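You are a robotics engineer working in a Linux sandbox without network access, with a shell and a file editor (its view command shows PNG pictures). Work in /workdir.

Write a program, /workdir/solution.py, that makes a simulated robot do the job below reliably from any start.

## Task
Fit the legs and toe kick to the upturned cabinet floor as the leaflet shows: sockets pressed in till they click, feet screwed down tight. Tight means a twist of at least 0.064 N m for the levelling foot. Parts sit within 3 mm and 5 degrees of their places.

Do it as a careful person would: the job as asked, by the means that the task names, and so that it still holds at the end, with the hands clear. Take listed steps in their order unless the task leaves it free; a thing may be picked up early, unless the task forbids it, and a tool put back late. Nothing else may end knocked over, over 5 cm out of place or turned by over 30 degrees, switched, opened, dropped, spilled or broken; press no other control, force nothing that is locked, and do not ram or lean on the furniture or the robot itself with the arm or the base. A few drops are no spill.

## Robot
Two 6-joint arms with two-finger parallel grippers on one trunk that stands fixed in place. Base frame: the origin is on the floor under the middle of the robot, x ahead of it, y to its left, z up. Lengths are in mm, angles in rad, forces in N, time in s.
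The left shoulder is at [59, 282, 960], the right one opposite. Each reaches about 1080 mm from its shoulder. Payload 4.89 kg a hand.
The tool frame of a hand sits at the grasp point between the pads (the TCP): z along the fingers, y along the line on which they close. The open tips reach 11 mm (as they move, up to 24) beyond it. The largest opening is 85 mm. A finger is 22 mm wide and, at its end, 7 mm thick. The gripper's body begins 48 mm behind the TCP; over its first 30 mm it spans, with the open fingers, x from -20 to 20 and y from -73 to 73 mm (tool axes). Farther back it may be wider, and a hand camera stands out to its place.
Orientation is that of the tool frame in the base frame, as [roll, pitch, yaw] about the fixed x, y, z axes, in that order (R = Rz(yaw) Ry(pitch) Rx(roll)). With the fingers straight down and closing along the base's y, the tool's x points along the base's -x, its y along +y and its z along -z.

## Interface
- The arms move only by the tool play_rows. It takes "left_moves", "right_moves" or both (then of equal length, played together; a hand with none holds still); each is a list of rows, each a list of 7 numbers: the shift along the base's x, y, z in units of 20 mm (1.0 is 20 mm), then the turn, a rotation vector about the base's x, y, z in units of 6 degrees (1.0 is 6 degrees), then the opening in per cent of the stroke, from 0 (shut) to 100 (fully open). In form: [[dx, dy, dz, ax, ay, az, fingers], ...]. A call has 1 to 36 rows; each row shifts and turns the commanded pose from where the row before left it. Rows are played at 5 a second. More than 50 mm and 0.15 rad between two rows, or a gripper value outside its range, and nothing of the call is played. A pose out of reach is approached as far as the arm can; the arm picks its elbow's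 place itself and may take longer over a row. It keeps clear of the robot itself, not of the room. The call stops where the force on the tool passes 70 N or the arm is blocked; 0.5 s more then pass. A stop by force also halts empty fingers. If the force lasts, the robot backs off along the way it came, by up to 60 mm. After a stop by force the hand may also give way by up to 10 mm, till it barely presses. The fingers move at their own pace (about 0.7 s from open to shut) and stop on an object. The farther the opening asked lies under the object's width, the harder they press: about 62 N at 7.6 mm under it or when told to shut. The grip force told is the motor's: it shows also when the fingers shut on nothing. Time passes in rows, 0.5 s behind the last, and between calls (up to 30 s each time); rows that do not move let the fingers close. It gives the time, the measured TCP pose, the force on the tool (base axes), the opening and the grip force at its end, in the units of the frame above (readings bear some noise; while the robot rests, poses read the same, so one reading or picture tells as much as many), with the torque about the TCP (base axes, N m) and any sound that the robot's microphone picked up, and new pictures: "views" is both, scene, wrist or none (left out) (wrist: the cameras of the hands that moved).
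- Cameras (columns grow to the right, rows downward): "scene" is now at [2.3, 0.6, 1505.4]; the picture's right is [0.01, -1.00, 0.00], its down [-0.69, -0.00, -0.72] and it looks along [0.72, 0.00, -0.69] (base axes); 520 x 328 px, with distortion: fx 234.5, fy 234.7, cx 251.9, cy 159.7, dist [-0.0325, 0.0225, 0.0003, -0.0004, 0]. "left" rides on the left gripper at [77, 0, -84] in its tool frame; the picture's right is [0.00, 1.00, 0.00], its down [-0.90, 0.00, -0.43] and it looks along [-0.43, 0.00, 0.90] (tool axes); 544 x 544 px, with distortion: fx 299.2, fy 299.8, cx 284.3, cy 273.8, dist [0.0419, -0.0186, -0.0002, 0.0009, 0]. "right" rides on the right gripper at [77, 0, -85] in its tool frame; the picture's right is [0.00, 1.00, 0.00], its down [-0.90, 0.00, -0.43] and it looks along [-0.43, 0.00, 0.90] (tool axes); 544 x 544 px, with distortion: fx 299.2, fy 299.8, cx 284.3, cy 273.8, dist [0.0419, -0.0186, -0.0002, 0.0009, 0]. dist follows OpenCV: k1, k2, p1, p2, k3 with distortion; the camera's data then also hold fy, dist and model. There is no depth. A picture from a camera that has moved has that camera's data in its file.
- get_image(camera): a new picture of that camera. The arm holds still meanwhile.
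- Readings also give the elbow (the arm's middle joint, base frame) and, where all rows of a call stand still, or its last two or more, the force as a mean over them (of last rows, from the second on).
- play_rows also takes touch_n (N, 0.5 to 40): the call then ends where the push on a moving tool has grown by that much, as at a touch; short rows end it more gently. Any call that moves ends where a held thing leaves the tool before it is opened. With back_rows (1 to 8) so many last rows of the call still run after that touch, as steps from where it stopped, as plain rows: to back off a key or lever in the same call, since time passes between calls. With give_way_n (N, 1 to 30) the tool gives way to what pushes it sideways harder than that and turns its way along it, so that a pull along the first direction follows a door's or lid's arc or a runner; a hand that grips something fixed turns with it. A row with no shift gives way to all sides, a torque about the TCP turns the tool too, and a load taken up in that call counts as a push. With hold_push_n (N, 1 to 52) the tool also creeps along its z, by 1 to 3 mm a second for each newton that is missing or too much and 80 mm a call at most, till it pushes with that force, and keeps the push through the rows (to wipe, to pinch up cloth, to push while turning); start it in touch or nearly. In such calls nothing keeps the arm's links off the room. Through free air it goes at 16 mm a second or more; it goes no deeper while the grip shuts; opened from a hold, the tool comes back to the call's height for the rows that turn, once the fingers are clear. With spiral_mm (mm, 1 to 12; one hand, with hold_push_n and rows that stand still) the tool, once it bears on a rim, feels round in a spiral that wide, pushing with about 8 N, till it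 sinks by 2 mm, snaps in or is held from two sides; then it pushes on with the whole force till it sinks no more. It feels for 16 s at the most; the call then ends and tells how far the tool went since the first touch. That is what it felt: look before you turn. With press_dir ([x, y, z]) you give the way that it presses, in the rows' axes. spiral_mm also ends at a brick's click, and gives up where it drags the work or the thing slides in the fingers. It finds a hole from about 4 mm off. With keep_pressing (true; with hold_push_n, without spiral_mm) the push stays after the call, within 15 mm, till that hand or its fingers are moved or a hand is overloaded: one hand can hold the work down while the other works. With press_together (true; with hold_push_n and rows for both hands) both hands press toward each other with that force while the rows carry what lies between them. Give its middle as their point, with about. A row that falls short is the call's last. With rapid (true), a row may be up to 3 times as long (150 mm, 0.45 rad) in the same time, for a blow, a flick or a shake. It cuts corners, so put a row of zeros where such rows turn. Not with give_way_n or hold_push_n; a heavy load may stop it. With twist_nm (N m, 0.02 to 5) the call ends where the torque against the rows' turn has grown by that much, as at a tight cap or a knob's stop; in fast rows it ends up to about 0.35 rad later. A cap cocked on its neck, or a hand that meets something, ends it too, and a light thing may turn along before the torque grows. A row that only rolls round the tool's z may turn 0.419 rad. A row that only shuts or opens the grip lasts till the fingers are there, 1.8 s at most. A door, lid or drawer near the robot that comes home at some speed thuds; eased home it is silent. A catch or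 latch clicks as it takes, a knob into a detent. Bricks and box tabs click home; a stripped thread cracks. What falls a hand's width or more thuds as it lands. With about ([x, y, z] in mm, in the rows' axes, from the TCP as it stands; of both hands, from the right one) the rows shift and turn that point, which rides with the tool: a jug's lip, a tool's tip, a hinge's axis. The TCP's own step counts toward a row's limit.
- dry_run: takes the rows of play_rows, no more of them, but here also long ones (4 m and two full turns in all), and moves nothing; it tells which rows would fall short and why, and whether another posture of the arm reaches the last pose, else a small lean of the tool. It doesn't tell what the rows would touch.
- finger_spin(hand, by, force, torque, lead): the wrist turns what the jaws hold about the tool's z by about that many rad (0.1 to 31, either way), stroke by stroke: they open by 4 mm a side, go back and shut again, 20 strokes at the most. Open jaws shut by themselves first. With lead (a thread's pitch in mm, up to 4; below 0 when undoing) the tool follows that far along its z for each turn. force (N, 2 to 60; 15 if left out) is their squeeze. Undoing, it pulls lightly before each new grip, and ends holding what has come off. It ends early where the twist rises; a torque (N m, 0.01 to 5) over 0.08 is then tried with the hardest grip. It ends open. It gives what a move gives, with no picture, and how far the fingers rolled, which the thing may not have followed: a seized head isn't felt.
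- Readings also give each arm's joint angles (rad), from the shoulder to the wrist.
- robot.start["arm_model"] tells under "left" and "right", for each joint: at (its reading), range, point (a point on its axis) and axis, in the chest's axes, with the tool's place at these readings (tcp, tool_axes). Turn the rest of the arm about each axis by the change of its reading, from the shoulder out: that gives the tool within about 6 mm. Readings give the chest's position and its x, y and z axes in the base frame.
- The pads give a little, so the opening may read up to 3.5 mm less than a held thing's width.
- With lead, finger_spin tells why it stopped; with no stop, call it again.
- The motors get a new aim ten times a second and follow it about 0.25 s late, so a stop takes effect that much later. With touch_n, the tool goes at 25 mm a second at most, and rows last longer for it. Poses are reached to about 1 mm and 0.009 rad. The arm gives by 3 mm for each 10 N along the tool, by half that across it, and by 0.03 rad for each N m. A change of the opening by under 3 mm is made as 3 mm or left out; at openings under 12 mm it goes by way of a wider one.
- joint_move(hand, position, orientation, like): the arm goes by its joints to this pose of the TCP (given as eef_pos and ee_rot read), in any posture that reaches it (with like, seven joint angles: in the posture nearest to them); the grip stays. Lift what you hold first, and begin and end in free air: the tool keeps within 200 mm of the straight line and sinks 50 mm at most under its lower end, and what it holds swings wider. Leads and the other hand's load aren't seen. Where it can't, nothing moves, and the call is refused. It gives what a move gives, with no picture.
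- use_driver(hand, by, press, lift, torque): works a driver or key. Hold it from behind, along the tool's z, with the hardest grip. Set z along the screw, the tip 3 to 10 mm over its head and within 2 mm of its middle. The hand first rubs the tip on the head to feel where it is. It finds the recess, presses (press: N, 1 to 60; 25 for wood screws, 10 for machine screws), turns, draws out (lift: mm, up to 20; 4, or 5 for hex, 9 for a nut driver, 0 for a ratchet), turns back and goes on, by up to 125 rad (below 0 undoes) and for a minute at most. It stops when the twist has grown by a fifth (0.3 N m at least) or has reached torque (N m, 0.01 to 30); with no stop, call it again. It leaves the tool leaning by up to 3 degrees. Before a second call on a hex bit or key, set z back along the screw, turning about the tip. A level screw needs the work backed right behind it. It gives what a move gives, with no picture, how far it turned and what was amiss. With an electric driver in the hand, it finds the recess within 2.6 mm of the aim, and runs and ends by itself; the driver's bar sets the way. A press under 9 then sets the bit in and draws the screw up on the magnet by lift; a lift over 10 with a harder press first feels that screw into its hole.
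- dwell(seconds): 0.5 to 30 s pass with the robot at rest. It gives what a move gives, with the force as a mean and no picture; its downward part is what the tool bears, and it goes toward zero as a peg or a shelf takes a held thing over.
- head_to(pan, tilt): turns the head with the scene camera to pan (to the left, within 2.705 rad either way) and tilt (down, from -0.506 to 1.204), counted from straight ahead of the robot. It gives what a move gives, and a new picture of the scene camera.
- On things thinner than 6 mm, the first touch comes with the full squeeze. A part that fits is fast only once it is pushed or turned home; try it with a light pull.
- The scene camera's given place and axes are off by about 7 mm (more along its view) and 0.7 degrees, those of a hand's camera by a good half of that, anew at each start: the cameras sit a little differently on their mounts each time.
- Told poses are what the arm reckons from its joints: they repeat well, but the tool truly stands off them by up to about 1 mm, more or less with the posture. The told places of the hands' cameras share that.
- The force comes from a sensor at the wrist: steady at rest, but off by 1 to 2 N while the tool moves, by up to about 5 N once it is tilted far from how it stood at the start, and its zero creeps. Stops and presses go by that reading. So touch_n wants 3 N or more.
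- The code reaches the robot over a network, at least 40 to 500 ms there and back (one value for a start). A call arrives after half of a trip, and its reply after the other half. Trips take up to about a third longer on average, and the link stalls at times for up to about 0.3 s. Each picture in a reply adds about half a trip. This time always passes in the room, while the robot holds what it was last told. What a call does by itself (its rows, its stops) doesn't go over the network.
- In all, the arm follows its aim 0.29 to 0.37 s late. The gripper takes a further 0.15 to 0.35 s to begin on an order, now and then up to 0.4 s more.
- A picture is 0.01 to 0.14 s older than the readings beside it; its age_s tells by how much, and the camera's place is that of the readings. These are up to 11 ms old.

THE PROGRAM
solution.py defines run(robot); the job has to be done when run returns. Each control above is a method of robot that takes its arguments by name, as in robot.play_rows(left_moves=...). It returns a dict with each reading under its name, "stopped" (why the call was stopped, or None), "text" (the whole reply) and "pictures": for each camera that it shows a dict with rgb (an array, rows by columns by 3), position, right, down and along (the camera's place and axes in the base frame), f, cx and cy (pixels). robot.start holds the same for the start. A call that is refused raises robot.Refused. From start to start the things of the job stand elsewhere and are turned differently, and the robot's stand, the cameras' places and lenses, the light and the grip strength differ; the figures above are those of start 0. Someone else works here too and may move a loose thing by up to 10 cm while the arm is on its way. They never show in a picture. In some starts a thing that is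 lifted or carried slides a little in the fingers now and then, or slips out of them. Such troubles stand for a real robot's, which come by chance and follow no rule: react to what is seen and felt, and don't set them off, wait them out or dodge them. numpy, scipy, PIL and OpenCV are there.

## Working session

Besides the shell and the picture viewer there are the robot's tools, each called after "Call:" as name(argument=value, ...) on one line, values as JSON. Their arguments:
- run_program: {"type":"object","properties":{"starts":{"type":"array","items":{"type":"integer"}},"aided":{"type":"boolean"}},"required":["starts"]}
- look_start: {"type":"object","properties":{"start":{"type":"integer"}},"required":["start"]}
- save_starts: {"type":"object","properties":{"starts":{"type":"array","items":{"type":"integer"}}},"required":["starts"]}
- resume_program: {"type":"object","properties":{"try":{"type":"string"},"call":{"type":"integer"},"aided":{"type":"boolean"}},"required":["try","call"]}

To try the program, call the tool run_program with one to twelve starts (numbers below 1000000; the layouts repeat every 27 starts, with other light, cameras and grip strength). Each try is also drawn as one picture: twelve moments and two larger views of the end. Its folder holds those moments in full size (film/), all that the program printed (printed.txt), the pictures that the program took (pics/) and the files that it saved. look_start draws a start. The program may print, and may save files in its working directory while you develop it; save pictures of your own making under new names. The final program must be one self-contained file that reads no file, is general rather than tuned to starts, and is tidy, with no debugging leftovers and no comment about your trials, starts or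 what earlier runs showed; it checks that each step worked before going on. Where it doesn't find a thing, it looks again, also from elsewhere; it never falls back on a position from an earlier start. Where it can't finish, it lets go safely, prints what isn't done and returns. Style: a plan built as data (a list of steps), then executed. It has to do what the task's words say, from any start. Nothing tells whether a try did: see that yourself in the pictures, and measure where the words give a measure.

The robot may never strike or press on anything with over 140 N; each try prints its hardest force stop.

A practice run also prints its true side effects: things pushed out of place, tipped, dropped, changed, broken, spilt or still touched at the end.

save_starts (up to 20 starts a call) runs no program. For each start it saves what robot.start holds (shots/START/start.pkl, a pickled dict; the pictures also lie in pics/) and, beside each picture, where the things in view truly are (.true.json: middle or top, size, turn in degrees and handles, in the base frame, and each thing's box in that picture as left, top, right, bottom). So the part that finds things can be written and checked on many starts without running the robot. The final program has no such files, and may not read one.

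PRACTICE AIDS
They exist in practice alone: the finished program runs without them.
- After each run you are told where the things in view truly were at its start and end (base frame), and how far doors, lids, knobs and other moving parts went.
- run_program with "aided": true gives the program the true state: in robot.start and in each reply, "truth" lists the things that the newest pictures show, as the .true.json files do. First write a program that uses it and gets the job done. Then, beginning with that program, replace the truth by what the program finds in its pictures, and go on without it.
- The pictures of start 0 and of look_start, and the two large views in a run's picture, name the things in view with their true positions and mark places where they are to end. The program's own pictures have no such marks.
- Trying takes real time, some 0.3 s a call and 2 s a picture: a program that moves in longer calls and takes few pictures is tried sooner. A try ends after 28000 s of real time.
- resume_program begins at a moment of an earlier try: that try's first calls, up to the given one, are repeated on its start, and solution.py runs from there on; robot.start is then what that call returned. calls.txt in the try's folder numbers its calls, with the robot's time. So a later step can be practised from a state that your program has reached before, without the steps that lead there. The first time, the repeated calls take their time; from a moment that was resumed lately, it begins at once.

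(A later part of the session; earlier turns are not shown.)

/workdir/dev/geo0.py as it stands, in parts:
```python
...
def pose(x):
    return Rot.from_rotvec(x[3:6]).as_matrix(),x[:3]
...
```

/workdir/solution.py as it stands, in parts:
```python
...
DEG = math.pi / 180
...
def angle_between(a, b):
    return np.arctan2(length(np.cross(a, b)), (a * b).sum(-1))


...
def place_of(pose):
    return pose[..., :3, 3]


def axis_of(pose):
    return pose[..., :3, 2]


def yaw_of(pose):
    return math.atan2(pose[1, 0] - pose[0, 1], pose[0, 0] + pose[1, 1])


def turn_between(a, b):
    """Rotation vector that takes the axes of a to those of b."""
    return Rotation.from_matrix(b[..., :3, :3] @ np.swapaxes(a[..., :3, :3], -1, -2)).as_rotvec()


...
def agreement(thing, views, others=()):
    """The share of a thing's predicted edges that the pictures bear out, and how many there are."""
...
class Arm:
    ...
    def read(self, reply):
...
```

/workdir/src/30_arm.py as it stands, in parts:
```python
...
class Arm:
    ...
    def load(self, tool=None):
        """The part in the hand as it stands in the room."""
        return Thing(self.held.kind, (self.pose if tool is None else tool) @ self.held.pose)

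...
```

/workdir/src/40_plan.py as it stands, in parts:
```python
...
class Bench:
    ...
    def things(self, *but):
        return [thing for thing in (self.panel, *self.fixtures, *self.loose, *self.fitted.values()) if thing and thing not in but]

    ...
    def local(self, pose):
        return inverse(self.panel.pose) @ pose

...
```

```bash
cd /workdir; cat src/50_job.py; cat dev/rec.py dev/lib.py dev/t10.py
```

```text
# ---------------------------------------------------------------- the job

NEAR = np.array([4, 4, 1.2, 3 * DEG, 3 * DEG, 10 * DEG])
THERE = 0.42        # a thing is still there if a close look shows this share of its edges
PRESS = 48.0
TIGHT = 0.15


class Job:
    def __init__(self, robot):
        self.robot = robot
        self.arms = self.left, self.right = Arm(robot, 'left'), Arm(robot, 'right')
        self.bench = Bench()
        self.overviews = {}
        self.attempt = 0

    def carry_out(self, step):
        setback = None
        for self.attempt in range(8):
            try:
                if setback:
                    self.recover(setback)
                step.action(self, *step.arguments)
                return True
            except (Setback, self.robot.Refused) as error:
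                setback = error
        print(f'Gave up: {setback}.')
        return False

    def recover(self, setback):
        """Empties the hands, and looks again where things are not as they were thought to be."""
        for arm in self.arms:
            if arm.held:
                self.put_down(arm, self.bench.rests(arm.held.kind))
        if getattr(setback, 'point', None) is not None:
            self.look_around(setback.point)

    def withdraw(self):
        """Sets down what is still held and takes both hands clear."""
        for arm in sorted(self.arms, key=lambda arm: -arm.pose[0, 3]):
            try:
                if arm.held:
                    self.put_down(arm, self.bench.rests(arm.held.kind))
                self.drive(arm, arm.parking())
            except (Setback, self.robot.Refused):
                if arm.held:
                    arm.play(arm.through([shift(-250 * Z) @ arm.pose], step=4), touch_n=4)
                    arm.play(opening=arm.width + PLAY, rest=1)
                arm.play(arm.through([backed(arm.pose, 100)]))

    # ------------------------------------------------------------ moving

    def drive(self, arm, goal, opening=None, look=False):
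        if look or not arm.at(goal, 1):
            arm.play(route(arm, goal, max(arm.width, opening or 0), self.bench), opening, rest=int(not look), look=look)
            self.check_grip(arm)
            if not arm.at(goal):
                raise Setback(f'the {arm.name} hand was stopped on its way', place_of(arm.pose))

    def travel(self, arm, goal, opening=None, look=False):
        """The same, with the other arm out of the way."""
        other = self.left if arm is self.right else self.right
        if not other.at(other.parking(), 30):
            self.drive(other, other.parking())
        self.drive(arm, goal, opening, look)

    def check_grip(self, arm):
        if arm.held and not arm.gripping():
            lost, arm.held = arm.load(), None
            arm.play(arm.through([backed(arm.pose, 40)]))
            raise Setback(f'a {lost.kind.name} slipped out of the fingers', lost.middle)

    def nearer_arm(self, point):
        return self.left if point[1] > self.bench.panel.pose[1, 3] else self.right

    # ------------------------------------------------------------ looking

    def look_from(self, arm, point, yaw=0.0):
        """A picture with the fingers down at a point, or as near to it as the hand may go."""
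        for back in range(0, 400, 30):
            pose = arm.pointing_down(point + back * unit((arm.base - point) * [1, 1, 0]), yaw)
            if pose[2, 2] < -0.85 and arm.posture(pose).possible() and clearance(arm, pose, OPEN, self.bench.things()) > MARGIN:
                break
        self.travel(arm, pose, OPEN, look=True)
        return arm.view

    def find_panel(self, name):
        """Finds the panel, and from it how this hand's camera sits on its mount."""
        arm = getattr(self, name)
        x, y = ((690, 20), (620, 130), (720, -90))[self.attempt % 3]
        views = [self.look_from(arm, np.array([x, arm.side * y, 975]))]
        panel = spot_panel(views)
        views += [self.look_from(arm, place_of(panel) + [x, arm.side * y, z], arm.side * yaw * DEG)
                  for x, y, z, yaw in ((-60, 20, 182, 90), (-10, 100, 182, -90), (-20, 110, 132, -20))]
        mount, pose = calibrated(views, panel)
        if agreement(Thing(PANEL, pose), views)[0] < SURE:
            raise Setback('the panel is not in sight')
        arm.mount, arm.wood, self.overviews[arm] = mount, wood_level(views, Thing(PANEL, pose)), views[2:]
        self.bench.panel, self.bench.fixtures = Thing(PANEL, pose), [Thing(TABLE, pose)]

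    def look_over_side(self, name):
        arm = getattr(self, name)
        self.overviews[arm] += [self.look_from(arm, place_of(self.bench.panel.pose) + [x, arm.side * y, 192])
                                for x, y in ((-110, 480), (10, 490), (130, 480), (120, 270), (10, 250), (-110, 250))]

    def list_parts(self):
        bench = self.bench
        bench.fixtures.append(spot_leaflet(sum(self.overviews.values(), []), bench.panel.pose))
        for arm in self.arms:
            corners = place_of(bench.panel.pose) + [[-230, arm.side * 140, 0], [350, arm.side * 570, 0]]
            bench.take_stock(self.overviews.pop(arm), corners.min(0), corners.max(0))

    def look_around(self, point):
        """Takes stock anew within a hand's length or two of a point."""
        arm = self.nearer_arm(point)
        views = [self.look_from(arm, np.array([point[0] + x, point[1] + y, 965]))
                 for x, y in ((-60, -70), (-60, 70), (70, 70), (70, -70))]
        self.bench.track(views)
        self.bench.take_stock(views, point - 200, point + 200)

    def spare_parts(self, kind):
        """The loose parts of a kind, searching the table if none is known; one that lies on the panel goes first."""
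        bench = self.bench
        points = bench.unexplained[::-1] + [place_of(bench.panel.pose) + [x, y, 0]
                                            for y in (0, 260, -260, 480, -480) for x in (-90, 150)]
        while not (parts := [part for part in bench.loose if part.kind is kind]):
            if not points:
                raise Setback(f'no {kind.name} is in sight')
            self.look_around(points[0])
            points = [point for point in points if length((point - points[0])[:2]) > 90]
        return [part for part in parts if bench.on_panel(part)][:1] or parts

    def behold(self, arm, part, slack=NEAR):
        """Measures a part anew in the arm's newest picture; gives the move that takes it there."""
        seen = settled(part.kind, part.pose, [arm.view], self.bench.things(part), slack)
        if seen.merit < THERE:
            raise Setback(f'a {part.kind.name} is not where it was', part.middle)
        if angle_between(axis_of(seen.pose), Z) < 2.5 * DEG:
            seen.pose = shift(seen.middle) @ swing(axis_of(seen.pose), Z) @ shift(-seen.middle) @ seen.pose
        before, part.pose = part.pose, seen.pose
        spin = yaw_of(inverse(before) @ part.pose) if part.kind in ROUND_GRIPPED else 0.0
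        return part.pose @ turn(Z, -spin) @ inverse(before)

    def behold_whole(self, arm, part):
        """The same from far enough off to see both ends of a long part."""
        self.look_from(arm, part.middle + [-70, 0, 180])
        return self.behold(arm, part)

    def check_neighbours(self, arm, part):
        for other in self.bench.loose:
            others = self.bench.things(other)
            if other is not part and length(other.middle - part.middle) < 130 and arm.view.sight(other.middle, others) > 0.6:
                if settled(other.kind, other.pose, [arm.view], others, NEAR).merit < 0.7 * THERE:
                    raise Setback(f'a {other.kind.name} is not where it was', other.middle)

    def gauge(self, arm):
        """Measures how the held part sits in the fingers, which it can do only between the pads."""
        load, closing = arm.load(), arm.pose[:3, 1]
        across = unit(np.cross(closing, axis_of(load.pose)))
        axes = np.c_[across, closing, np.cross(across, closing)]
        slack = [3, 0.5, 3, 0.7 * DEG, 5 * DEG, (0.4 if load.kind is BOARD else 10) * DEG]

        def best_of(poses):
            return max((settled(load.kind, pose, [arm.view], self.bench.things(), slack, axes, rough=(6,)) for pose in poses),
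                       key=lambda thing: thing.merit)

        seen = best_of([load.pose])
        if seen.merit < SURE:
            seen = best_of([seen.pose] + [shift(axes @ [x, 0, z]) @ turn(closing, tilt * DEG, place_of(arm.pose)) @ load.pose
                                          for x, z in ((0, 0), (0, -6), (-5, 0), (5, 0)) for tilt in (0, -10, 10, -22, 22)])
        if load.kind is LEG:
            seen = best_of(seen.pose @ turn(Z, np.arange(0, 60, 10) * DEG))
        if seen.merit < THERE:
            raise Setback(f'the {load.kind.name} does not sit in the fingers as it should')
        arm.held.pose = inverse(arm.pose) @ seen.pose

    # ------------------------------------------------------------ handling

    def grip(self, arm, part, tool, width):
        """Takes a last look at a part, feels in along the fingers and closes them; gives the part's pose in the hand."""
        if part.kind is BOARD:
            tool = self.behold_whole(arm, part) @ tool
        self.travel(arm, backed(tool), width + PLAY, look=True)
        tool = self.behold(arm, part) @ tool
        self.check_neighbours(arm, part)
        if clearance(arm, tool, width + PLAY, self.bench.things(part)) < -1:
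            raise Setback(f'there is no room to grip the {part.kind.name} this way')
        arm.play(arm.through([backed(tool, 50)]), rest=1)
        if not arm.play(arm.line(backed(tool, 50), tool, step=4.5), touch_n=5):
            short = length(place_of(tool - arm.pose))
            arm.play(arm.through([backed(arm.pose, 2 if short < 4 else STANDOFF)]))
            if short >= 4:
                raise Setback(f'the fingers met something on their way to a {part.kind.name}', part.middle)
        in_hand = inverse(arm.pose) @ part.pose
        arm.play(opening=width - SQUEEZE, rest=3)
        if not arm.gripping() or arm.width > width + 7:
            self.open_and_leave(arm, width)
            raise Setback(f'the fingers did not close on the {part.kind.name}', part.middle)
        return in_hand

    def open_and_leave(self, arm, width):
        arm.play(opening=max(width + PLAY, arm.width + 6), rest=1)
        arm.play(arm.through([backed(arm.pose)], step=25), look=True)

    def pick_up(self, transfer):
        arm, part = transfer.arm, transfer.part
        arm.held = Thing(part.kind, self.grip(arm, part, transfer.tool, transfer.width))
        self.bench.loose.remove(part)
        lifts = shift(np.arange(25, 111, 5)[:, None] * Z)
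        low = ((gaps(carried(lifts @ part.pose, part.kind.cloud), 0, self.bench.things()).min(1) < 10)[:-1]
               & arm.posture(lifts @ arm.pose).possible()[1:])
        arm.play(arm.through([lifts[np.argmin(np.r_[low, False])] @ arm.pose], step=8))
        self.check_grip(arm)

    def aim(self, arm, targets, entry):
        """The best of the tool poses that put the held part at one of some poses in the panel's frame."""
        tools = self.bench.panel.pose @ targets @ inverse(arm.held.pose)
        costs = stance(arm, tools, np.full(len(tools), round(arm.width)), self.bench.things(), entry)
        if not np.isfinite(costs).any():
            raise Setback(f'the {arm.held.kind.name} cannot be set down as it is held')
        return tools[np.argmin(costs + 0.3 * length(turn_between(arm.pose, tools)))]

    def line_up(self, arm, targets, seat, support=None):
        """Measures the held part and its place in one picture and brings it over it; gives the tool pose that puts it in."""
        bench, above = self.bench, shift(seat.entry * Z)
        tool = self.aim(arm, targets, seat.entry)
        rim = np.array([*arm.load(tool).pose[:2, 3], PANEL_TOP + seat.rim])
        self.travel(arm, vantage(arm, above @ tool, rim + 9 * Z, bench), look=True)
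        self.gauge(arm)
        bench.track([arm.view], [arm.load()])
        tool = self.aim(arm, targets, seat.entry)
        if support:
            seen = fitted(support, [arm.view], [1, 1, 0.2, 0.4 * DEG, 0.4 * DEG, DEG], [*bench.things(), arm.load()], (3, 2, 1.5))
            tool = shift((carried(seen @ inverse(support.pose), rim[None])[0] - rim) * [1, 1, 0]) @ tool
        self.travel(arm, above @ tool)
        return tool

    def lower(self, arm, tool, height, beyond=3.0):
        """Lowers the held part along its way until it bears; tells how far short of the tool pose it stays."""
        arm.play(arm.line(shift(height * Z) @ tool, shift(-beyond * Z) @ tool, step=3), touch_n=4)
        self.check_grip(arm)
        return arm.pose[2, 3] - tool[2, 3]

    def let_go(self, arm):
        """Opens the hand, leaves, and measures the part where it was left."""
        part, arm.held = arm.load(), None
        self.bench.loose.append(part)
        self.open_and_leave(arm, arm.width)
        self.bench.track([arm.view])
        self.behold(arm, part)
        if part.kind is BOARD:
            self.behold_whole(arm, part)
            self.bench.track([arm.view])
        return part

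    def put_down(self, arm, rests):
        """Leaves the held part on the panel, in one of some poses."""
        kind = arm.held.kind
        self.check_grip(arm)
        if not len(rests):
            raise Setback(f'there is no room to put the {kind.name} down')
        targets = np.concatenate([twins(kind, rest, 18 if kind in ROUND_GRIPPED else None) for rest in rests])
        tool = self.line_up(arm, targets, Seat(0, 12, 0))
        free = arm.force
        self.lower(arm, tool, 12, beyond=8)
        arm.relax(free)
        self.let_go(arm)

    def insert(self, arm, kind, tool):
        """Feels the held part into its seat; tells whether it is home."""
        def push(force, rows, **options):
            arm.play(rest=rows, hold_push_n=force, press_dir=[0, 0, -1], **options)
            heard.append(arm.heard)
            arm.relax(free)
            self.check_grip(arm)
            return arm.pose[2, 3] - tool[2, 3]

        free, heard = arm.force, []
        entered = 8.0 if kind is SOCKET else 2.0
        short = self.lower(arm, tool, SEATS[kind].entry)
        heard.append(arm.heard)
        if short > entered:
            short = push(10, 6)
        if short > entered:
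            short = push(12, 6, spiral_mm=3)
        if kind is not SOCKET:
            return short < entered
        for force in (PRESS, 52):
            if short < entered and not any('snap' in sound for sound in heard):
                short = push(force, 10)
        return any('snap' in sound for sound in heard)

    def put_in(self, arm, kind, place):
        seat, bench = SEATS[kind], self.bench
        for _ in range(3):
            tool = self.line_up(arm, twins(kind, seat_of(kind, place)), seat, bench.fitted.get((seat.support, place)))
            if self.insert(arm, kind, tool):
                break
            arm.play(arm.through([shift(seat.entry * Z) @ tool], step=6))
            self.check_grip(arm)
        else:
            raise Setback(f'the {kind.name} does not go in')
        self.let_go(arm)

    def accept(self, kind, place):
        """Books a part that is seen to sit in its seat; tells whether there is one."""
        bench, seat = self.bench, seat_of(kind, place)
        for part in bench.loose:
            error = inverse(seat) @ bench.local(part.pose)
            spin = wrapped(yaw_of(error), 2 * math.pi / (kind.symmetry or 360))
            if (part.kind is kind and length(place_of(error)) < 2.6 and angle_between(axis_of(error), Z) < 5 * DEG
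                    and abs(spin) < (4 if kind in (SOCKET, BOARD) else 31) * DEG):
                bench.loose.remove(part)
                part.pose = bench.panel.pose @ seat @ turn(Z, spin * (kind is CLIP))
                bench.fitted[kind, place] = part
                return True
        return False

    # ------------------------------------------------------------ steps

    def fit(self, kind, place):
        """Brings a part to its seat, by way of rests on the panel where one grip will not do."""
        for _ in range(5):
            if self.accept(kind, place):
                return
            parts = self.spare_parts(kind)
            transfer = plan_transfer(self.arms, self.bench, parts, seat_of(kind, place))
            if not np.isfinite(transfer.cost):
                raise Setback(f'no {kind.name} can be reached', parts[0].middle)
            self.pick_up(transfer)
            if transfer.rest is None:
                self.put_in(transfer.arm, kind, place)
            else:
                self.put_down(transfer.arm, transfer.rest[None])
        raise Setback(f'the {kind.name} does not stay in its place')

    def tighten(self, place):
        """Screws a foot down in strokes about its own axis until the wrist feels the twist."""
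        bench, foot, width = self.bench, self.bench.fitted[FOOT, place], HOLDS[FOOT][0].width
        arm, grip, middle, span, step = plan_strokes(self.arms, foot, bench.things(foot))
        first, last = middle + span / 2, middle - span / 2

        def tools(angles, turns):
            return shift(place_of(foot.pose) - np.multiply.outer(turns, Z) * PITCH / (2 * math.pi)) @ turn(Z, angles) @ grip

        self.grip(arm, foot, tools(first, 0), width)
        unloaded, angle, turned, feeling = arm.torque[2], first, 0.0, 0
        surely_loose = min(bench.local(foot.pose)[2, 3] - FOOT_SCREWED, 9) / PITCH * 2 * math.pi - 2.3
        while not (feeling and arm.torque[2] - unloaded > TIGHT) and turned < 30:
            if angle - last < 0.06:
                way = tools(np.linspace(angle, first, math.ceil(span / step) + 1)[1:], turned)
                arm.play([arm.pose, *way], [width + PLAY + 3] * (len(way) + 2) + [width - SQUEEZE], rest=2)
                unloaded, angle = arm.torque[2], first
            if not arm.gripping():
                break
            by, pace = (0.04, 0.04) if feeling else (surely_loose - turned, step) if surely_loose - turned > 0.2 else (3.0, 0.07)
            by = min(by, angle - last)
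            parts = np.linspace(0, by, math.ceil(by / pace) + 1)[1:]
            ran = arm.play(tools(angle - parts, turned + parts + 2.0), rest=3 * bool(feeling), twist_nm=0.3 if feeling else 0.09)
            reached = middle + wrapped(yaw_of(arm.pose @ inverse(grip)) - middle)
            angle, turned, feeling = reached, turned + angle - reached, max(feeling - 1, 0) if ran else 8
        tight = arm.torque[2] - unloaded > TIGHT
        foot.pose = shift(-turned * PITCH / (2 * math.pi) * Z) @ foot.pose
        self.open_and_leave(arm, width)
        bench.track([arm.view])
        self.behold(arm, foot, NEAR * [1, 1, 2, 1, 1, 1])
        if not tight or bench.local(foot.pose)[2, 3] > FOOT_SCREWED + 1.8:
            raise Setback('the foot is not down tight')

    def straighten(self, place):
        """Turns a clip on its leg until its tongue faces the front."""
        bench, clip = self.bench, self.bench.fitted[CLIP, place]
        for _ in range(4):
            arm = self.nearer_arm(clip.middle)
            tongue = carried(clip.pose, np.array([[-40, 0, 25]]))[0]
            self.travel(arm, vantage(arm, arm.pointing_down(tongue + 60 * Z), tongue, bench, clip), OPEN, look=True)
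            bench.track([arm.view])
            self.behold(arm, clip, [0.5, 0.5, 0.5, 0.3 * DEG, 0.3 * DEG, 15 * DEG])
            if abs(yaw_of(bench.local(clip.pose))) < 3 * DEG:
                return
            grips, widths, costs = grips_of(CLIP)
            poses = np.array([clip.pose, bench.panel.pose @ seat_of(CLIP, place)])[:, None] @ grips
            costs = costs + stance(arm, poses, widths, bench.things(clip), 0).sum(0)
            if not np.isfinite(costs.min()):
                break
            self.grip(arm, clip, poses[0, costs.argmin()], widths[costs.argmin()])
            back = turn(Z, -yaw_of(bench.local(clip.pose)), place_of(clip.pose))
            arm.play(arm.line(arm.pose, back @ arm.pose, turn_step=0.03), rest=1)
            clip.pose = back @ clip.pose
            self.open_and_leave(arm, widths[costs.argmin()])
        raise Setback('the clip does not face the front')


@dataclass(frozen=True)
class Step:
    name: str
    action: object
    arguments: tuple = ()


FAR_FROM_LEFT_FIRST = ('rear right', 'rear left', 'front right', 'front left')
FAR_FROM_RIGHT_FIRST = ('rear left', 'rear right', 'front left', 'front right')
FRONT = ('front right', 'front left')
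PLAN = [
    Step('find the panel with the right camera', Job.find_panel, ('right',)),
    Step('look over the right side', Job.look_over_side, ('right',)),
    Step('find the panel with the left camera', Job.find_panel, ('left',)),
    Step('look over the left side', Job.look_over_side, ('left',)),
    Step('list the parts', Job.list_parts),
    *(Step(f'press in the {place} socket', Job.fit, (SOCKET, place)) for place in FAR_FROM_LEFT_FIRST),
    *(Step(f'put in the {place} leg', Job.fit, (LEG, place)) for place in FAR_FROM_RIGHT_FIRST),
    *(Step(f'slide on the {place} clip', Job.fit, (CLIP, place)) for place in FRONT),
    *(Step(f'set on the {place} foot', Job.fit, (FOOT, place)) for place in FAR_FROM_RIGHT_FIRST),
    *(Step(f'screw down the {place} foot', Job.tighten, (place,)) for place in sorted(STATIONS, key=lambda place: 'left' in place)),
    *(Step(f'straighten the {place} clip', Job.straighten, (place,)) for place in FRONT),
    Step('slide the toe kick down on the tongues', Job.fit, (BOARD, 'front')),
]


def run(robot):
    job = Job(robot)
    undone = list(itertools.dropwhile(job.carry_out, PLAN))
    job.withdraw()
    for step in undone:
        print(f'Not done: {step.name}.')


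import pickle as _pickle


class _Recorder:
    def __init__(self, robot):
        self._robot, self.Refused, self.start = robot, robot.Refused, robot.start
        self._save('start', {}, robot.start)

    def _save(self, name, asked, reply):
        reply = dict(reply)
        reply['pictures'] = {k: {**v, 'rgb': cv2.imencode('.png', v['rgb'])[1]} for k, v in (reply.get('pictures') or {}).items()}
        with open('log.pkl', 'ab') as f:
            _pickle.dump((name, asked, reply), f)

    def __getattr__(self, name):
        def call(**asked):
            reply = getattr(self._robot, name)(**asked)
            self._save(name, asked, reply)
            return reply
        return call


_run = run


def run(robot):
    _run(_Recorder(robot))
import pickle,sys,glob,time,os
for _f in sorted(glob.glob('/workdir/src/*.py')):
    exec(compile(open(_f).read(),_f,'exec'))
np.set_printoptions(suppress=True,precision=2,linewidth=200)
class FakeArm:
    def __init__(s,pose,width,mount=None): s.pose,s.width,s.mount=pose,width,np.eye(4) if mount is None else mount
def oldview(pic,mount=None):
    return View(pic,FakeArm(frame(pic['R'],pic['p']),pic.get('w') or 85,mount))
def canvas(v,k=1,gam=0.75):
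    im=(255*(v.picture['rgb'][...,::-1]/255.)**gam).astype(np.uint8)
    return cv2.resize(im,None,fx=k,fy=k,interpolation=cv2.INTER_CUBIC)
def dots(im,uv,k=1,col=(0,255,0),r=6):
    for p in (uv+0.5)*k-0.5: cv2.circle(im,(int(p[0]*8),int(p[1]*8)),r,col,-1,cv2.LINE_AA,3)
def draw(v,things,k=1,hand=False,others=None,text=None):
    im=canvas(v,k)
    for t in things: dots(im,v.pixels(v.shown(t,things if others is None else others)[0]),k)
    if hand:
        m=cv2.resize(v.silhouette([v.gripper]).astype(np.uint8),None,fx=k,fy=k,interpolation=cv2.INTER_NEAREST)
        cv2.drawContours(im,cv2.findContours(m,cv2.RETR_LIST,cv2.CHAIN_APPROX_NONE)[0],-1,(0,0,255),1)
    im=np.ascontiguousarray(im[::-1,::-1])
    if text: cv2.putText(im,text,(4,16),0,0.55,(0,255,255),2)
    return im
def crop(v,t,others=(),size=240,text=None,show=True,extra=()):
    uv=v.pixels(carried(t.pose,t.kind.corners)); c=(uv.min(0)+uv.max(0))/2; h=np.ptp(uv,axis=0).max()/2+12; k=size/(2*h)
    A=np.array([[-k,0,size/2+k*c[0]],[0,-k,size/2+k*c[1]]])
    im=cv2.warpAffine(canvas(v,1,0.65),A,(size,size),flags=cv2.INTER_CUBIC)
    if show: dots(im,v.pixels(v.shown(t,others)[0])@A[:,:2].T+A[:,2],r=7)
    for e in extra: dots(im,v.pixels(v.shown(e,others)[0])@A[:,:2].T+A[:,2],r=6,col=(0,0,255))
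    if text: cv2.putText(im,text,(3,14),0,0.42,(0,255,255),1)
    return im
def sheet(ims,cols,name='/workdir/v.png'):
    ims=list(ims)
    while len(ims)%cols: ims.append(np.zeros_like(ims[0]))
    cv2.imwrite(name,np.vstack([np.hstack(ims[i:i+cols]) for i in range(0,len(ims),cols)]))
def desc(T): return '(%.1f %.1f %.1f | yaw %.1f tilt %.1f)'%(*T[:3,3],yaw_of(T)/DEG,angle_between(T[:3,2],Z)/DEG)
def mdesc(m): return str(m[:3,3].round(2))+str((turn_between(np.eye(4),m)/DEG).round(2))
def load(run):
    d=run if os.path.isdir(run) else glob.glob(f'/workdir/runs/{run}')[0]
    out=[]
    with open(d+'/log.pkl','rb') as f:
        while True:
            try: n,a,r=pickle.load(f)
            except EOFError: break
            for p in r['pictures'].values(): p['rgb']=cv2.imdecode(p['rgb'],1)
            out.append((n,a,r))
    return out
def mkview(r,side,mount=None):
    R=Rotation.from_euler('xyz',r[side+'_ee_rot']).as_matrix()
    return View(r['pictures'][side],FakeArm(frame(R,r[side+'_eef_pos']),r[side+'_grip_width'],mount))
KN={'leg socket':SOCKET,'cabinet leg':LEG,'toe kick clip':CLIP,'levelling foot':FOOT,'toe kick board':BOARD,'cabinet floor panel':PANEL}
CEN={SOCKET:[0,0,10],LEG:[0,0,42.5],CLIP:[-7,0,17],FOOT:[0,0,18],BOARD:[4,0,51.5],PANEL:[0,0,-9]}
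def truth_pose(t):
    k=KN[t['name']]; return shift(t['centre'])@turn(Z,(t['yaw']+90)*DEG)@shift(-np.array(CEN[k],float))
def survey_data(run):
    f=f'/tmp/sd_{run}.pkl'
    L=load(run); D={}; T={}
    for n,a,r in L:
        for t in r.get('truth') or []:
            if t['name'] in KN: T[(t['name'],tuple(t['centre']))]=t
    C=pickle.load(open(f,'rb')) if os.path.exists(f) else {}
    for side in ('left','right'):
        R=[r for n,a,r in L[1:] if side in r['pictures']]
        if side not in C:
            V=[mkview(r,side) for r in R[:4]]; C[side]=calibrated(V,spot_panel(V[:1]))
        D[side]=[mkview(r,side,C[side][0]) for r in R],C[side][1],C[side][0]
        V=D[side][0]; w=wood_level(V[:4],Thing(PANEL,C[side][1]))
        for v in V: v.arm.wood=w
    pickle.dump(C,open(f,'wb'))
    return D,list(T.values())
STARTS=(1,2,4,5,6,8,11,12,13,14,17,20)
# offline planner test on survey data: simulate perfect execution
exec(open('/workdir/dev/lib.py').read())
class R:
    start={'stopped':None}
for side,y in (('left',600),('right',-600)):
    R.start.update({side+'_ee_rot':[np.pi,0,np.pi],side+'_eef_pos':[440,y,1010],side+'_force':[0,0,0],side+'_torque':[0,0,0],side+'_grip_width':85})
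def bench_of(st):
    f=f'/tmp/bench{st}.pkl'; K={k.name:k for k in (SOCKET,LEG,CLIP,FOOT,BOARD,LEAFLET,TABLE,PANEL)}
    D,T=survey_data(f'010_start{st}'); b=Bench(); b.panel=Thing(PANEL,D['left'][1]); b.fixtures=[Thing(TABLE,D['left'][1])]
    b.fixtures.append(spot_leaflet(D['left'][0][2:]+D['right'][0][2:],b.panel.pose))
    if os.path.exists(f): b.loose=[Thing(K[n],p,m) for n,p,m in pickle.load(open(f,'rb'))]
    else:
        for side,s in (('left',1),('right',-1)):
            c=place_of(b.panel.pose)+[[-230,s*140,0],[350,s*570,0]]; b.take_stock(D[side][0][2:],c.min(0),c.max(0))
        pickle.dump([(t.kind.name,t.pose,t.merit) for t in b.loose],open(f,'wb'))
        print(st,'found',''.join(str(sum(t.kind is k for t in b.loose)) for k in (SOCKET,LEG,CLIP,FOOT,BOARD)),'min %.2f'%min(t.merit for t in b.loose),'unexpl',len(b.unexplained))
    return b,D
lean=lambda T:angle_between(axis_of(T),-Z)/DEG
if __name__=='__main__':
  for st in map(int,sys.argv[1:]):
    b,D=bench_of(st); job=Job(R); job.bench=b; out=[]; t0=time.time()
    for a in job.arms: a.view=View(D[a.name][0][-1].picture,a); a.view.gripper=D[a.name][0][-1].gripper
    for step in PLAN[5:]:
      try:
        if step.action is Job.fit:
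            kind,place=step.arguments; s=''
            for _ in range(4):
                tr=plan_transfer(job.arms,b,job.spare_parts(kind),seat_of(kind,place)); a=tr.arm
                assert np.isfinite(tr.cost),'inf'
                a.width=tr.width; route(a,backed(tr.tool),tr.width+12,b)
                b.loose.remove(tr.part); a.held=Thing(kind,inverse(tr.tool)@tr.part.pose); a.pose=shift(35*Z)@tr.tool
                if tr.rest is None: tg,seat=twins(kind,seat_of(kind,place)),SEATS[kind]
                else: tg,seat=twins(kind,tr.rest,18 if kind in ROUND_GRIPPED else None),Seat(0,12,0)
                tool=job.aim(a,tg,seat.entry); rim=np.array([*a.load(tool).pose[:2,3],PANEL_TOP+seat.rim+9])
                v=vantage(a,shift(seat.entry*Z)@tool,rim,b); route(a,v,a.width,b); a.pose=v; route(a,shift(seat.entry*Z)@tool,a.width,b)
                sg=a.view.imagined(v).sight(rim,b.things()+[a.load()])
                b.loose.append(a.load(tool)); a.held=None; a.pose=backed(tool)
                s+='%s%.0f>%.0f'%(a.name[0].upper(),lean(tr.tool),lean(tool))+('' if sg>0.6 else '[s%.1f]'%sg)+('' if tr.rest is None else '+')
                if job.accept(kind,place): break
            out.append(kind.name[0]+':'+s)
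        elif step.action is Job.tighten:
            foot=b.fitted[FOOT,step.arguments[0]]; a,g,m,sp,_=plan_strokes(job.arms,foot,b.things(foot)); foot.pose=shift(-9*Z)@foot.pose
            out.append('T:%s%.0f/%.1f'%(a.name[0].upper(),lean(g),sp))
      except (Setback,AssertionError) as e:
        out.append('FAIL %s: %s'%(step.name,e)); break
    print(st,place_of(b.panel.pose)[:2].round(),'%.0fs'%(time.time()-t0),' '.join(out),flush=True)
```

```bash
cd /workdir; cat > dev/trace.py <<'EOF'


import time as _time, traceback as _tb
_STATE = {'n': 0, 'clock': 0.0, 'truth': None}


def _log(*a):
    with open('trace.txt', 'a') as f:
        print('[%d %.0f]' % (_STATE['n'], _STATE['clock']), *a, file=f)


def _d(T):
    return '(%.1f %.1f %.1f y%.1f t%.1f)' % (*T[:3, 3], yaw_of(T) / DEG, angle_between(T[:3, 2], Z) / DEG)


def _m(a, b):
    return '%s %s' % (np.round(place_of(b - a), 1), np.round(turn_between(a, b) / DEG, 1))


def _wrap(owner, name, before=None, after=None):
    old = getattr(owner, name) if owner else globals()[name]

    def new(*a, **k):
        note = before(*a, **k) if before else None
        try:
            out = old(*a, **k)
        except Exception as e:
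            if not hasattr(e, '_told'):
                e._told = True
                _log('  !!', name, type(e).__name__, e, '' if isinstance(e, Setback) else _tb.format_exc())
            raise
        if after:
            after(note, out, *a, **k)
        return out
    setattr(owner, name, new) if owner else globals().__setitem__(name, new)


_lean = lambda T: angle_between(axis_of(T), -Z) / DEG
np.set_printoptions(suppress=True, precision=2, linewidth=200)
_wrap(Job, 'carry_out', lambda s, step: _log('==', step.name))
_wrap(Job, 'recover', lambda s, e: _log('  RECOVER', e))
_wrap(Job, 'look_around', lambda s, p: _log('  look_around', np.round(p)),
      lambda n, o, s, p: _log('  loose', [(t.kind.name, np.round(t.middle).tolist(), round(t.merit, 2)) for t in s.bench.loose], 'unexpl', np.round(s.bench.unexplained).tolist()))
_wrap(Job, 'find_panel', None, lambda n, o, s, name: _log('  panel', _d(s.bench.panel.pose), 'mount', _m(np.eye(4), getattr(s, name).mount)))
_wrap(Job, 'list_parts', None, lambda n, o, s: _log('  loose', *['\n      %s %s %.2f' % (t.kind.name, _d(t.pose), t.merit) for t in s.bench.loose], 'unexpl', np.round(s.bench.unexplained).tolist()))
_wrap(Job, 'pick_up', lambda s, t: _log('  pick', t.arm.name, t.part.kind.name, _d(t.part.pose), 'lean %.0f w %.1f cost %.1f' % (_lean(t.tool), t.width, t.cost), '' if t.rest is None else 'REST ' + _d(t.rest)),
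      lambda n, o, s, t: _log('  lifted w %.1f' % t.arm.width))
_wrap(Job, 'behold', lambda s, arm, part, *a: part.pose.copy(),
      lambda n, o, s, arm, part, *a: _log('  behold', part.kind.name, _m(n, part.pose), 'merit %.2f' % agreement(part, [arm.view], s.bench.things(part))[0], 'local', _d(s.bench.local(part.pose))))
_wrap(Job, 'gauge', lambda s, arm: arm.load().pose,
      lambda n, o, s, arm: _log('  gauge', _m(n, arm.load().pose), 'merit %.2f' % agreement(arm.load(), [arm.view], s.bench.things())[0]))
_wrap(Bench, 'track', lambda b, *a: b.panel.pose.copy(), lambda n, o, b, v, others=(): _log('  track', _m(n, b.panel.pose), 'merit %.2f n %d' % agreement(b.panel, v, [*b.things(), *others])))
_wrap(Job, 'line_up', None, lambda n, o, s, arm, *a: _log('  lined up lean %.0f' % _lean(o), 'part', _d(s.bench.local(arm.load(o).pose))))
_wrap(Job, 'lower', lambda s, arm, *a, **k: arm.force.copy(), lambda n, o, s, arm, *a, **k: _log('  lower short %.1f' % o, 'F', arm.force - n, arm.stopped[:20], arm.heard))
_wrap(Job, 'insert', None, lambda n, o, s, arm, kind, tool: _log('  insert', o, _m(tool, arm.pose)))
_wrap(Job, 'accept', None, lambda n, o, s, kind, place: o and _log('  accepted'))
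_wrap(None, 'plan_strokes', None, lambda n, o, *a: _log('  strokes', o[0].name, 'lean %.0f span %.1f' % (_lean(o[1]), o[3])))


def _played(n, o, arm, path=(), opening=None, rest=0, look=False, **options):
    if set(options) - {'touch_n'} or (not o and 'touch_n' not in options):
        _log('    play', len(path), options, 'z %.1f' % arm.pose[2, 3], 'F', arm.force, 'Tz %.2f' % arm.torque[2], 'w %.1f' % arm.width, arm.stopped[:60], arm.heard)


_wrap(Arm, 'play', None, _played)
EOF
cat > dev/rec.py <<'EOF'


import pickle as _pickle


class _Recorder:
    def __init__(self, robot):
        self._robot, self.Refused, self.start = robot, robot.Refused, robot.start
        self._save('start', {}, robot.start)

    def _save(self, name, asked, reply):
        reply = dict(reply)
        reply['pictures'] = {k: {**v, 'rgb': cv2.imencode('.png', v['rgb'])[1]} for k, v in (reply.get('pictures') or {}).items()}
        if '_STATE' in globals():
            _STATE.update(n=_STATE['n'] + (name != 'start'), clock=reply.get('clock', 0))
        with open('log.pkl', 'ab') as f:
            _pickle.dump((name, asked, reply), f)

    def __getattr__(self, name):
        def call(**asked):
            reply = getattr(self._robot, name)(**asked)
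            self._save(name, asked, reply)
            return reply
        return call


_run = run


def run(robot):
    _run(_Recorder(robot))
EOF
cat > mk.sh <<'EOF'
#!/bin/bash
# mk.sh [final]
cd /workdir
if [ "$1" = final ]; then cat src/*.py > solution.py; else cat src/*.py dev/trace.py dev/rec.py > solution.py; fi
python -c "import ast;ast.parse(open('solution.py').read())" && wc -l solution.py
EOF
chmod +x mk.sh; ./mk.sh; (python dev/t10.py 2 & python dev/t10.py 17; wait); df -h /workdir | tail -1; du -sh runs
```

```text
1630 solution.py
2 [774. -19.] 102s s:R0>0 s:L1>0 s:L3>0 s:L13>40 l:R20>20 l:R0>0 l:R0>0 l:R30>30+R40>50 c:L10>10 c:L9>10 f:L11>10 f:R0>0 f:R1>0 f:R1>0 T:L0/5.6 T:R0/5.6 T:L0/5.6 T:L0/5.6 t:L0>0
17 [775.  29.] 103s s:R10>10 s:L4>0 s:R31>20 s:L9>30 l:R30>30 l:R10>10 l:R11>10 l:R21>20+R40>50 c:L10>10 c:L10>10 f:L12>10 f:R8>10 f:R9>10 f:R2>0 T:L0/5.6 T:R0/5.6 T:L0/5.6 T:L0/5.6 t:L0>0
/dev/vda        252G  2.3G   79G   3% /
743M	runs
```

Call:
run_program(starts=[0,7,5], aided=true)

```text
start 0: the program ran to its end; ended at 1011 s after 476 calls; force stops 0; side effects: legs foot0 on the floor; picture: runs/011_start0/film.png
truly, at the start (base frame, mm): toe kick board middle [825.0, 381.0, 801.0], turned 180.0 degrees; cabinet leg middle [851.0, -424.0, 793.0], turned 47.0 degrees; cabinet leg middle [880.0, -340.0, 793.0], turned -90.0 degrees; cabinet leg middle [787.0, -392.0, 793.0], turned -100.0 degrees; cabinet leg middle [993.0, -330.0, 793.0], turned 96.0 degrees; toe kick clip middle [905.0, 221.0, 766.0], turned -52.0 degrees; toe kick clip middle [923.0, 300.0, 766.0], turned -90.0 degrees; leg socket middle [710.0, 205.0, 770.0], turned -90.0 degrees; levelling foot middle [658.0, -243.0, 768.0], turned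 33.0 degrees; leg socket middle [710.0, 300.0, 770.0], turned -90.0 degrees; levelling foot middle [668.0, -401.0, 768.0], turned -179.0 degrees; leg socket middle [800.0, 205.0, 770.0], turned -90.0 degrees; levelling foot middle [807.0, -273.0, 768.0], turned -12.0 degrees; leg socket middle [789.0, 317.0, 770.0], turned -157.0 degrees; levelling foot middle [988.0, -419.0, 768.0], turned 2.0 degrees; cabinet floor panel middle [825.0, -20.0, 759.0], turned -90.0 degrees
truly, at the end (base frame, mm): toe kick board middle [821.0, 380.0, 801.0], turned 180.0 degrees; cabinet leg middle [851.0, -424.0, 793.0], turned 47.0 degrees; cabinet leg middle [880.0, -340.0, 793.0], turned -90.0 degrees; cabinet leg middle [787.0, -392.0, 793.0], turned -100.0 degrees; cabinet leg middle [992.0, -330.0, 793.0], turned 96.0 degrees; toe kick clip middle [904.0, 221.0, 766.0], turned -51.0 degrees; toe kick clip middle [922.0, 300.0, 766.0], turned -91.0 degrees; leg socket middle [757.0, -30.0, 788.0], turned -91.0 degrees; levelling foot middle [794.0, -387.0, 18.0], turned 70.0 degrees; leg socket middle [710.0, 300.0, 770.0], turned -90.0 degrees; levelling foot middle [668.0, -401.0, 768.0], turned -179.0 degrees; leg socket middle [799.0, 205.0, 770.0], turned -90.0 degrees; levelling foot middle [784.0, -293.0, 773.0], turned 1.0 degrees; leg socket middle [788.0, 317.0, 770.0], turned -157.0 degrees; levelling foot middle [987.0, -419.0, 768.0], turned 2.0 degrees; cabinet face frame middle [432.0, 892.0, 834.0], turned -177.0 degrees
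Gave up: the socket does not go in.
Not done: press in the rear right socket.
Not done: press in the rear left socket.
Not done: press in the front right socket.
Not done: press in the front left socket.
Not done: put in the rear left leg.
Not done: put in the rear right leg.
Not done: put in the front left leg.
Not done: put in the front right leg.
Not done: slide on the front right clip.
Not done: slide on the front left clip.
Not done: set on the rear left foot.
Not done: set on the rear right foot.
Not done: set on the front left foot.
Not done: set on the front right foot.
Not done: screw down the front right foot.
Not done: screw down the rear right foot.
Not done: screw down the front left foot.
Not done: screw down the rear left foot.
Not done: straighten the front right clip.
Not done: straighten the front left clip.
Not done: slide the toe kick down on the tongues.

start 7: the program ran to its end; ended at 952 s after 338 calls; force stops 0; side effects: none; picture: runs/011_start7/film.png
truly, at the start (base frame, mm): toe kick board middle [775.0, 331.0, 801.0], turned 180.0 degrees; cabinet leg middle [641.0, -318.0, 793.0], turned -177.0 degrees; cabinet leg middle [792.0, -361.0, 793.0], turned -15.0 degrees; cabinet leg middle [942.0, -325.0, 793.0], turned 111.0 degrees; cabinet leg middle [900.0, -454.0, 793.0], turned -23.0 degrees; toe kick clip middle [876.0, 137.0, 766.0], turned 101.0 degrees; toe kick clip middle [946.0, 265.0, 766.0], turned -46.0 degrees; leg socket middle [675.0, 168.0, 770.0], turned 33.0 degrees; levelling foot middle [819.0, -449.0, 768.0], turned -176.0 degrees; leg socket middle [660.0, 250.0, 770.0], turned -90.0 degrees; levelling foot middle [716.0, -402.0, 768.0], turned 64.0 degrees; leg socket middle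 [770.0, 162.0, 770.0], turned -135.0 degrees; levelling foot middle [756.0, -268.0, 768.0], turned 32.0 degrees; leg socket middle [750.0, 250.0, 770.0], turned -90.0 degrees; levelling foot middle [728.0, -485.0, 768.0], turned 27.0 degrees; cabinet floor panel middle [775.0, -70.0, 759.0], turned -90.0 degrees
truly, at the end (base frame, mm): toe kick board middle [745.0, 330.0, 801.0], turned -177.0 degrees; cabinet leg middle [639.0, -324.0, 793.0], turned -174.0 degrees; cabinet leg middle [792.0, -360.0, 793.0], turned -13.0 degrees; cabinet leg middle [941.0, -317.0, 793.0], turned 114.0 degrees; cabinet leg middle [904.0, -448.0, 793.0], turned -21.0 degrees; toe kick clip middle [854.0, 141.0, 766.0], turned 104.0 degrees; toe kick clip middle [918.0, 272.0, 766.0], turned -43.0 degrees; leg socket middle [823.0, -163.0, 780.0], turned 71.0 degrees; levelling foot middle [823.0, -447.0, 768.0], turned -173.0 degrees; leg socket middle [634.0, 244.0, 770.0], turned -88.0 degrees; levelling foot middle [718.0, -405.0, 768.0], turned 67.0 degrees; leg socket middle [676.0, -26.0, 793.0], turned -111.0 degrees; levelling foot middle [752.0, -269.0, 768.0], turned 35.0 degrees; leg socket middle [723.0, 248.0, 770.0], turned -88.0 degrees; levelling foot middle [734.0, -487.0, 768.0], turned 30.0 degrees; cabinet face frame middle [382.0, 842.0, 834.0], turned -177.0 degrees
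Gave up: the socket cannot be set down as it is held.
Not done: press in the rear left socket.
Not done: press in the front right socket.
Not done: press in the front left socket.
Not done: put in the rear left leg.
Not done: put in the rear right leg.
Not done: put in the front left leg.
Not done: put in the front right leg.
Not done: slide on the front right clip.
Not done: slide on the front left clip.
Not done: set on the rear left foot.
Not done: set on the rear right foot.
Not done: set on the front left foot.
Not done: set on the front right foot.
Not done: screw down the front right foot.
Not done: screw down the rear right foot.
Not done: screw down the front left foot.
Not done: screw down the rear left foot.
Not done: straighten the front right clip.
Not done: straighten the front left clip.
Not done: slide the toe kick down on the tongues.

start 5: the program ran to its end; ended at 704 s after 300 calls; force stops 0; side effects: none; picture: runs/011_start5/film.png
truly, at the start (base frame, mm): toe kick board middle [825.0, 331.0, 801.0], turned 180.0 degrees; cabinet leg middle [1090.0, -432.0, 756.0], turned -94.0 degrees; cabinet leg middle [886.0, -429.0, 793.0], turned -36.0 degrees; cabinet leg middle [944.0, -263.0, 792.0], turned -10.0 degrees; cabinet leg middle [740.0, -390.0, 793.0], turned 179.0 degrees; toe kick clip middle [957.0, 148.0, 766.0], turned -136.0 degrees; toe kick clip middle [943.0, 278.0, 766.0], turned -95.0 degrees; leg socket middle [710.0, 155.0, 770.0], turned -90.0 degrees; levelling foot middle [670.0, -303.0, 768.0], turned 93.0 degrees; leg socket middle [727.0, 246.0, 770.0], turned -171.0 degrees; levelling foot middle [684.0, -459.0, 768.0], turned -143.0 degrees; leg socket middle [800.0, 155.0, 770.0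], turned -90.0 degrees; levelling foot middle [820.0, -463.0, 768.0], turned 92.0 degrees; leg socket middle [815.0, 240.0, 770.0], turned 44.0 degrees; levelling foot middle [818.0, -302.0, 768.0], turned -152.0 degrees
truly, at the end (base frame, mm): toe kick board middle [819.0, 391.0, 802.0], turned 178.0 degrees; cabinet leg middle [1090.0, -432.0, 756.0], turned -94.0 degrees; cabinet leg middle [858.0, -371.0, 793.0], turned -37.0 degrees; cabinet leg middle [929.0, -252.0, 778.0], turned 6.0 degrees; cabinet leg middle [714.0, -328.0, 792.0], turned 178.0 degrees; toe kick clip middle [945.0, 204.0, 767.0], turned -138.0 degrees; toe kick clip middle [935.0, 335.0, 767.0], turned -96.0 degrees; leg socket middle [725.0, -110.0, 787.0], turned -79.0 degrees; levelling foot middle [646.0, -239.0, 767.0], turned 91.0 degrees; leg socket middle [718.0, 309.0, 770.0], turned -173.0 degrees; levelling foot middle [656.0, -395.0, 767.0], turned -144.0 degrees; leg socket middle [788.0, 215.0, 771.0], turned -91.0 degrees; levelling foot middle [792.0, -403.0, 768.0], turned 90.0 degrees; leg socket middle [808.0, 301.0, 771.0], turned 43.0 degrees; levelling foot middle [794.0, -242.0, 768.0], turned -153.0 degrees; cabinet face frame middle [432.0, 842.0, 834.0], turned -177.0 degrees
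Gave up: the socket does not go in.
Not done: press in the rear right socket.
Not done: press in the rear left socket.
Not done: press in the front right socket.
Not done: press in the front left socket.
Not done: put in the rear left leg.
Not done: put in the rear right leg.
Not done: put in the front left leg.
Not done: put in the front right leg.
Not done: slide on the front right clip.
Not done: slide on the front left clip.
Not done: set on the rear left foot.
Not done: set on the rear right foot.
Not done: set on the front left foot.
Not done: set on the front right foot.
Not done: screw down the front right foot.
Not done: screw down the rear right foot.
Not done: screw down the front left foot.
Not done: screw down the rear left foot.
Not done: straighten the front right clip.
Not done: straighten the front left clip.
Not done: slide the toe kick down on the tongues.
```

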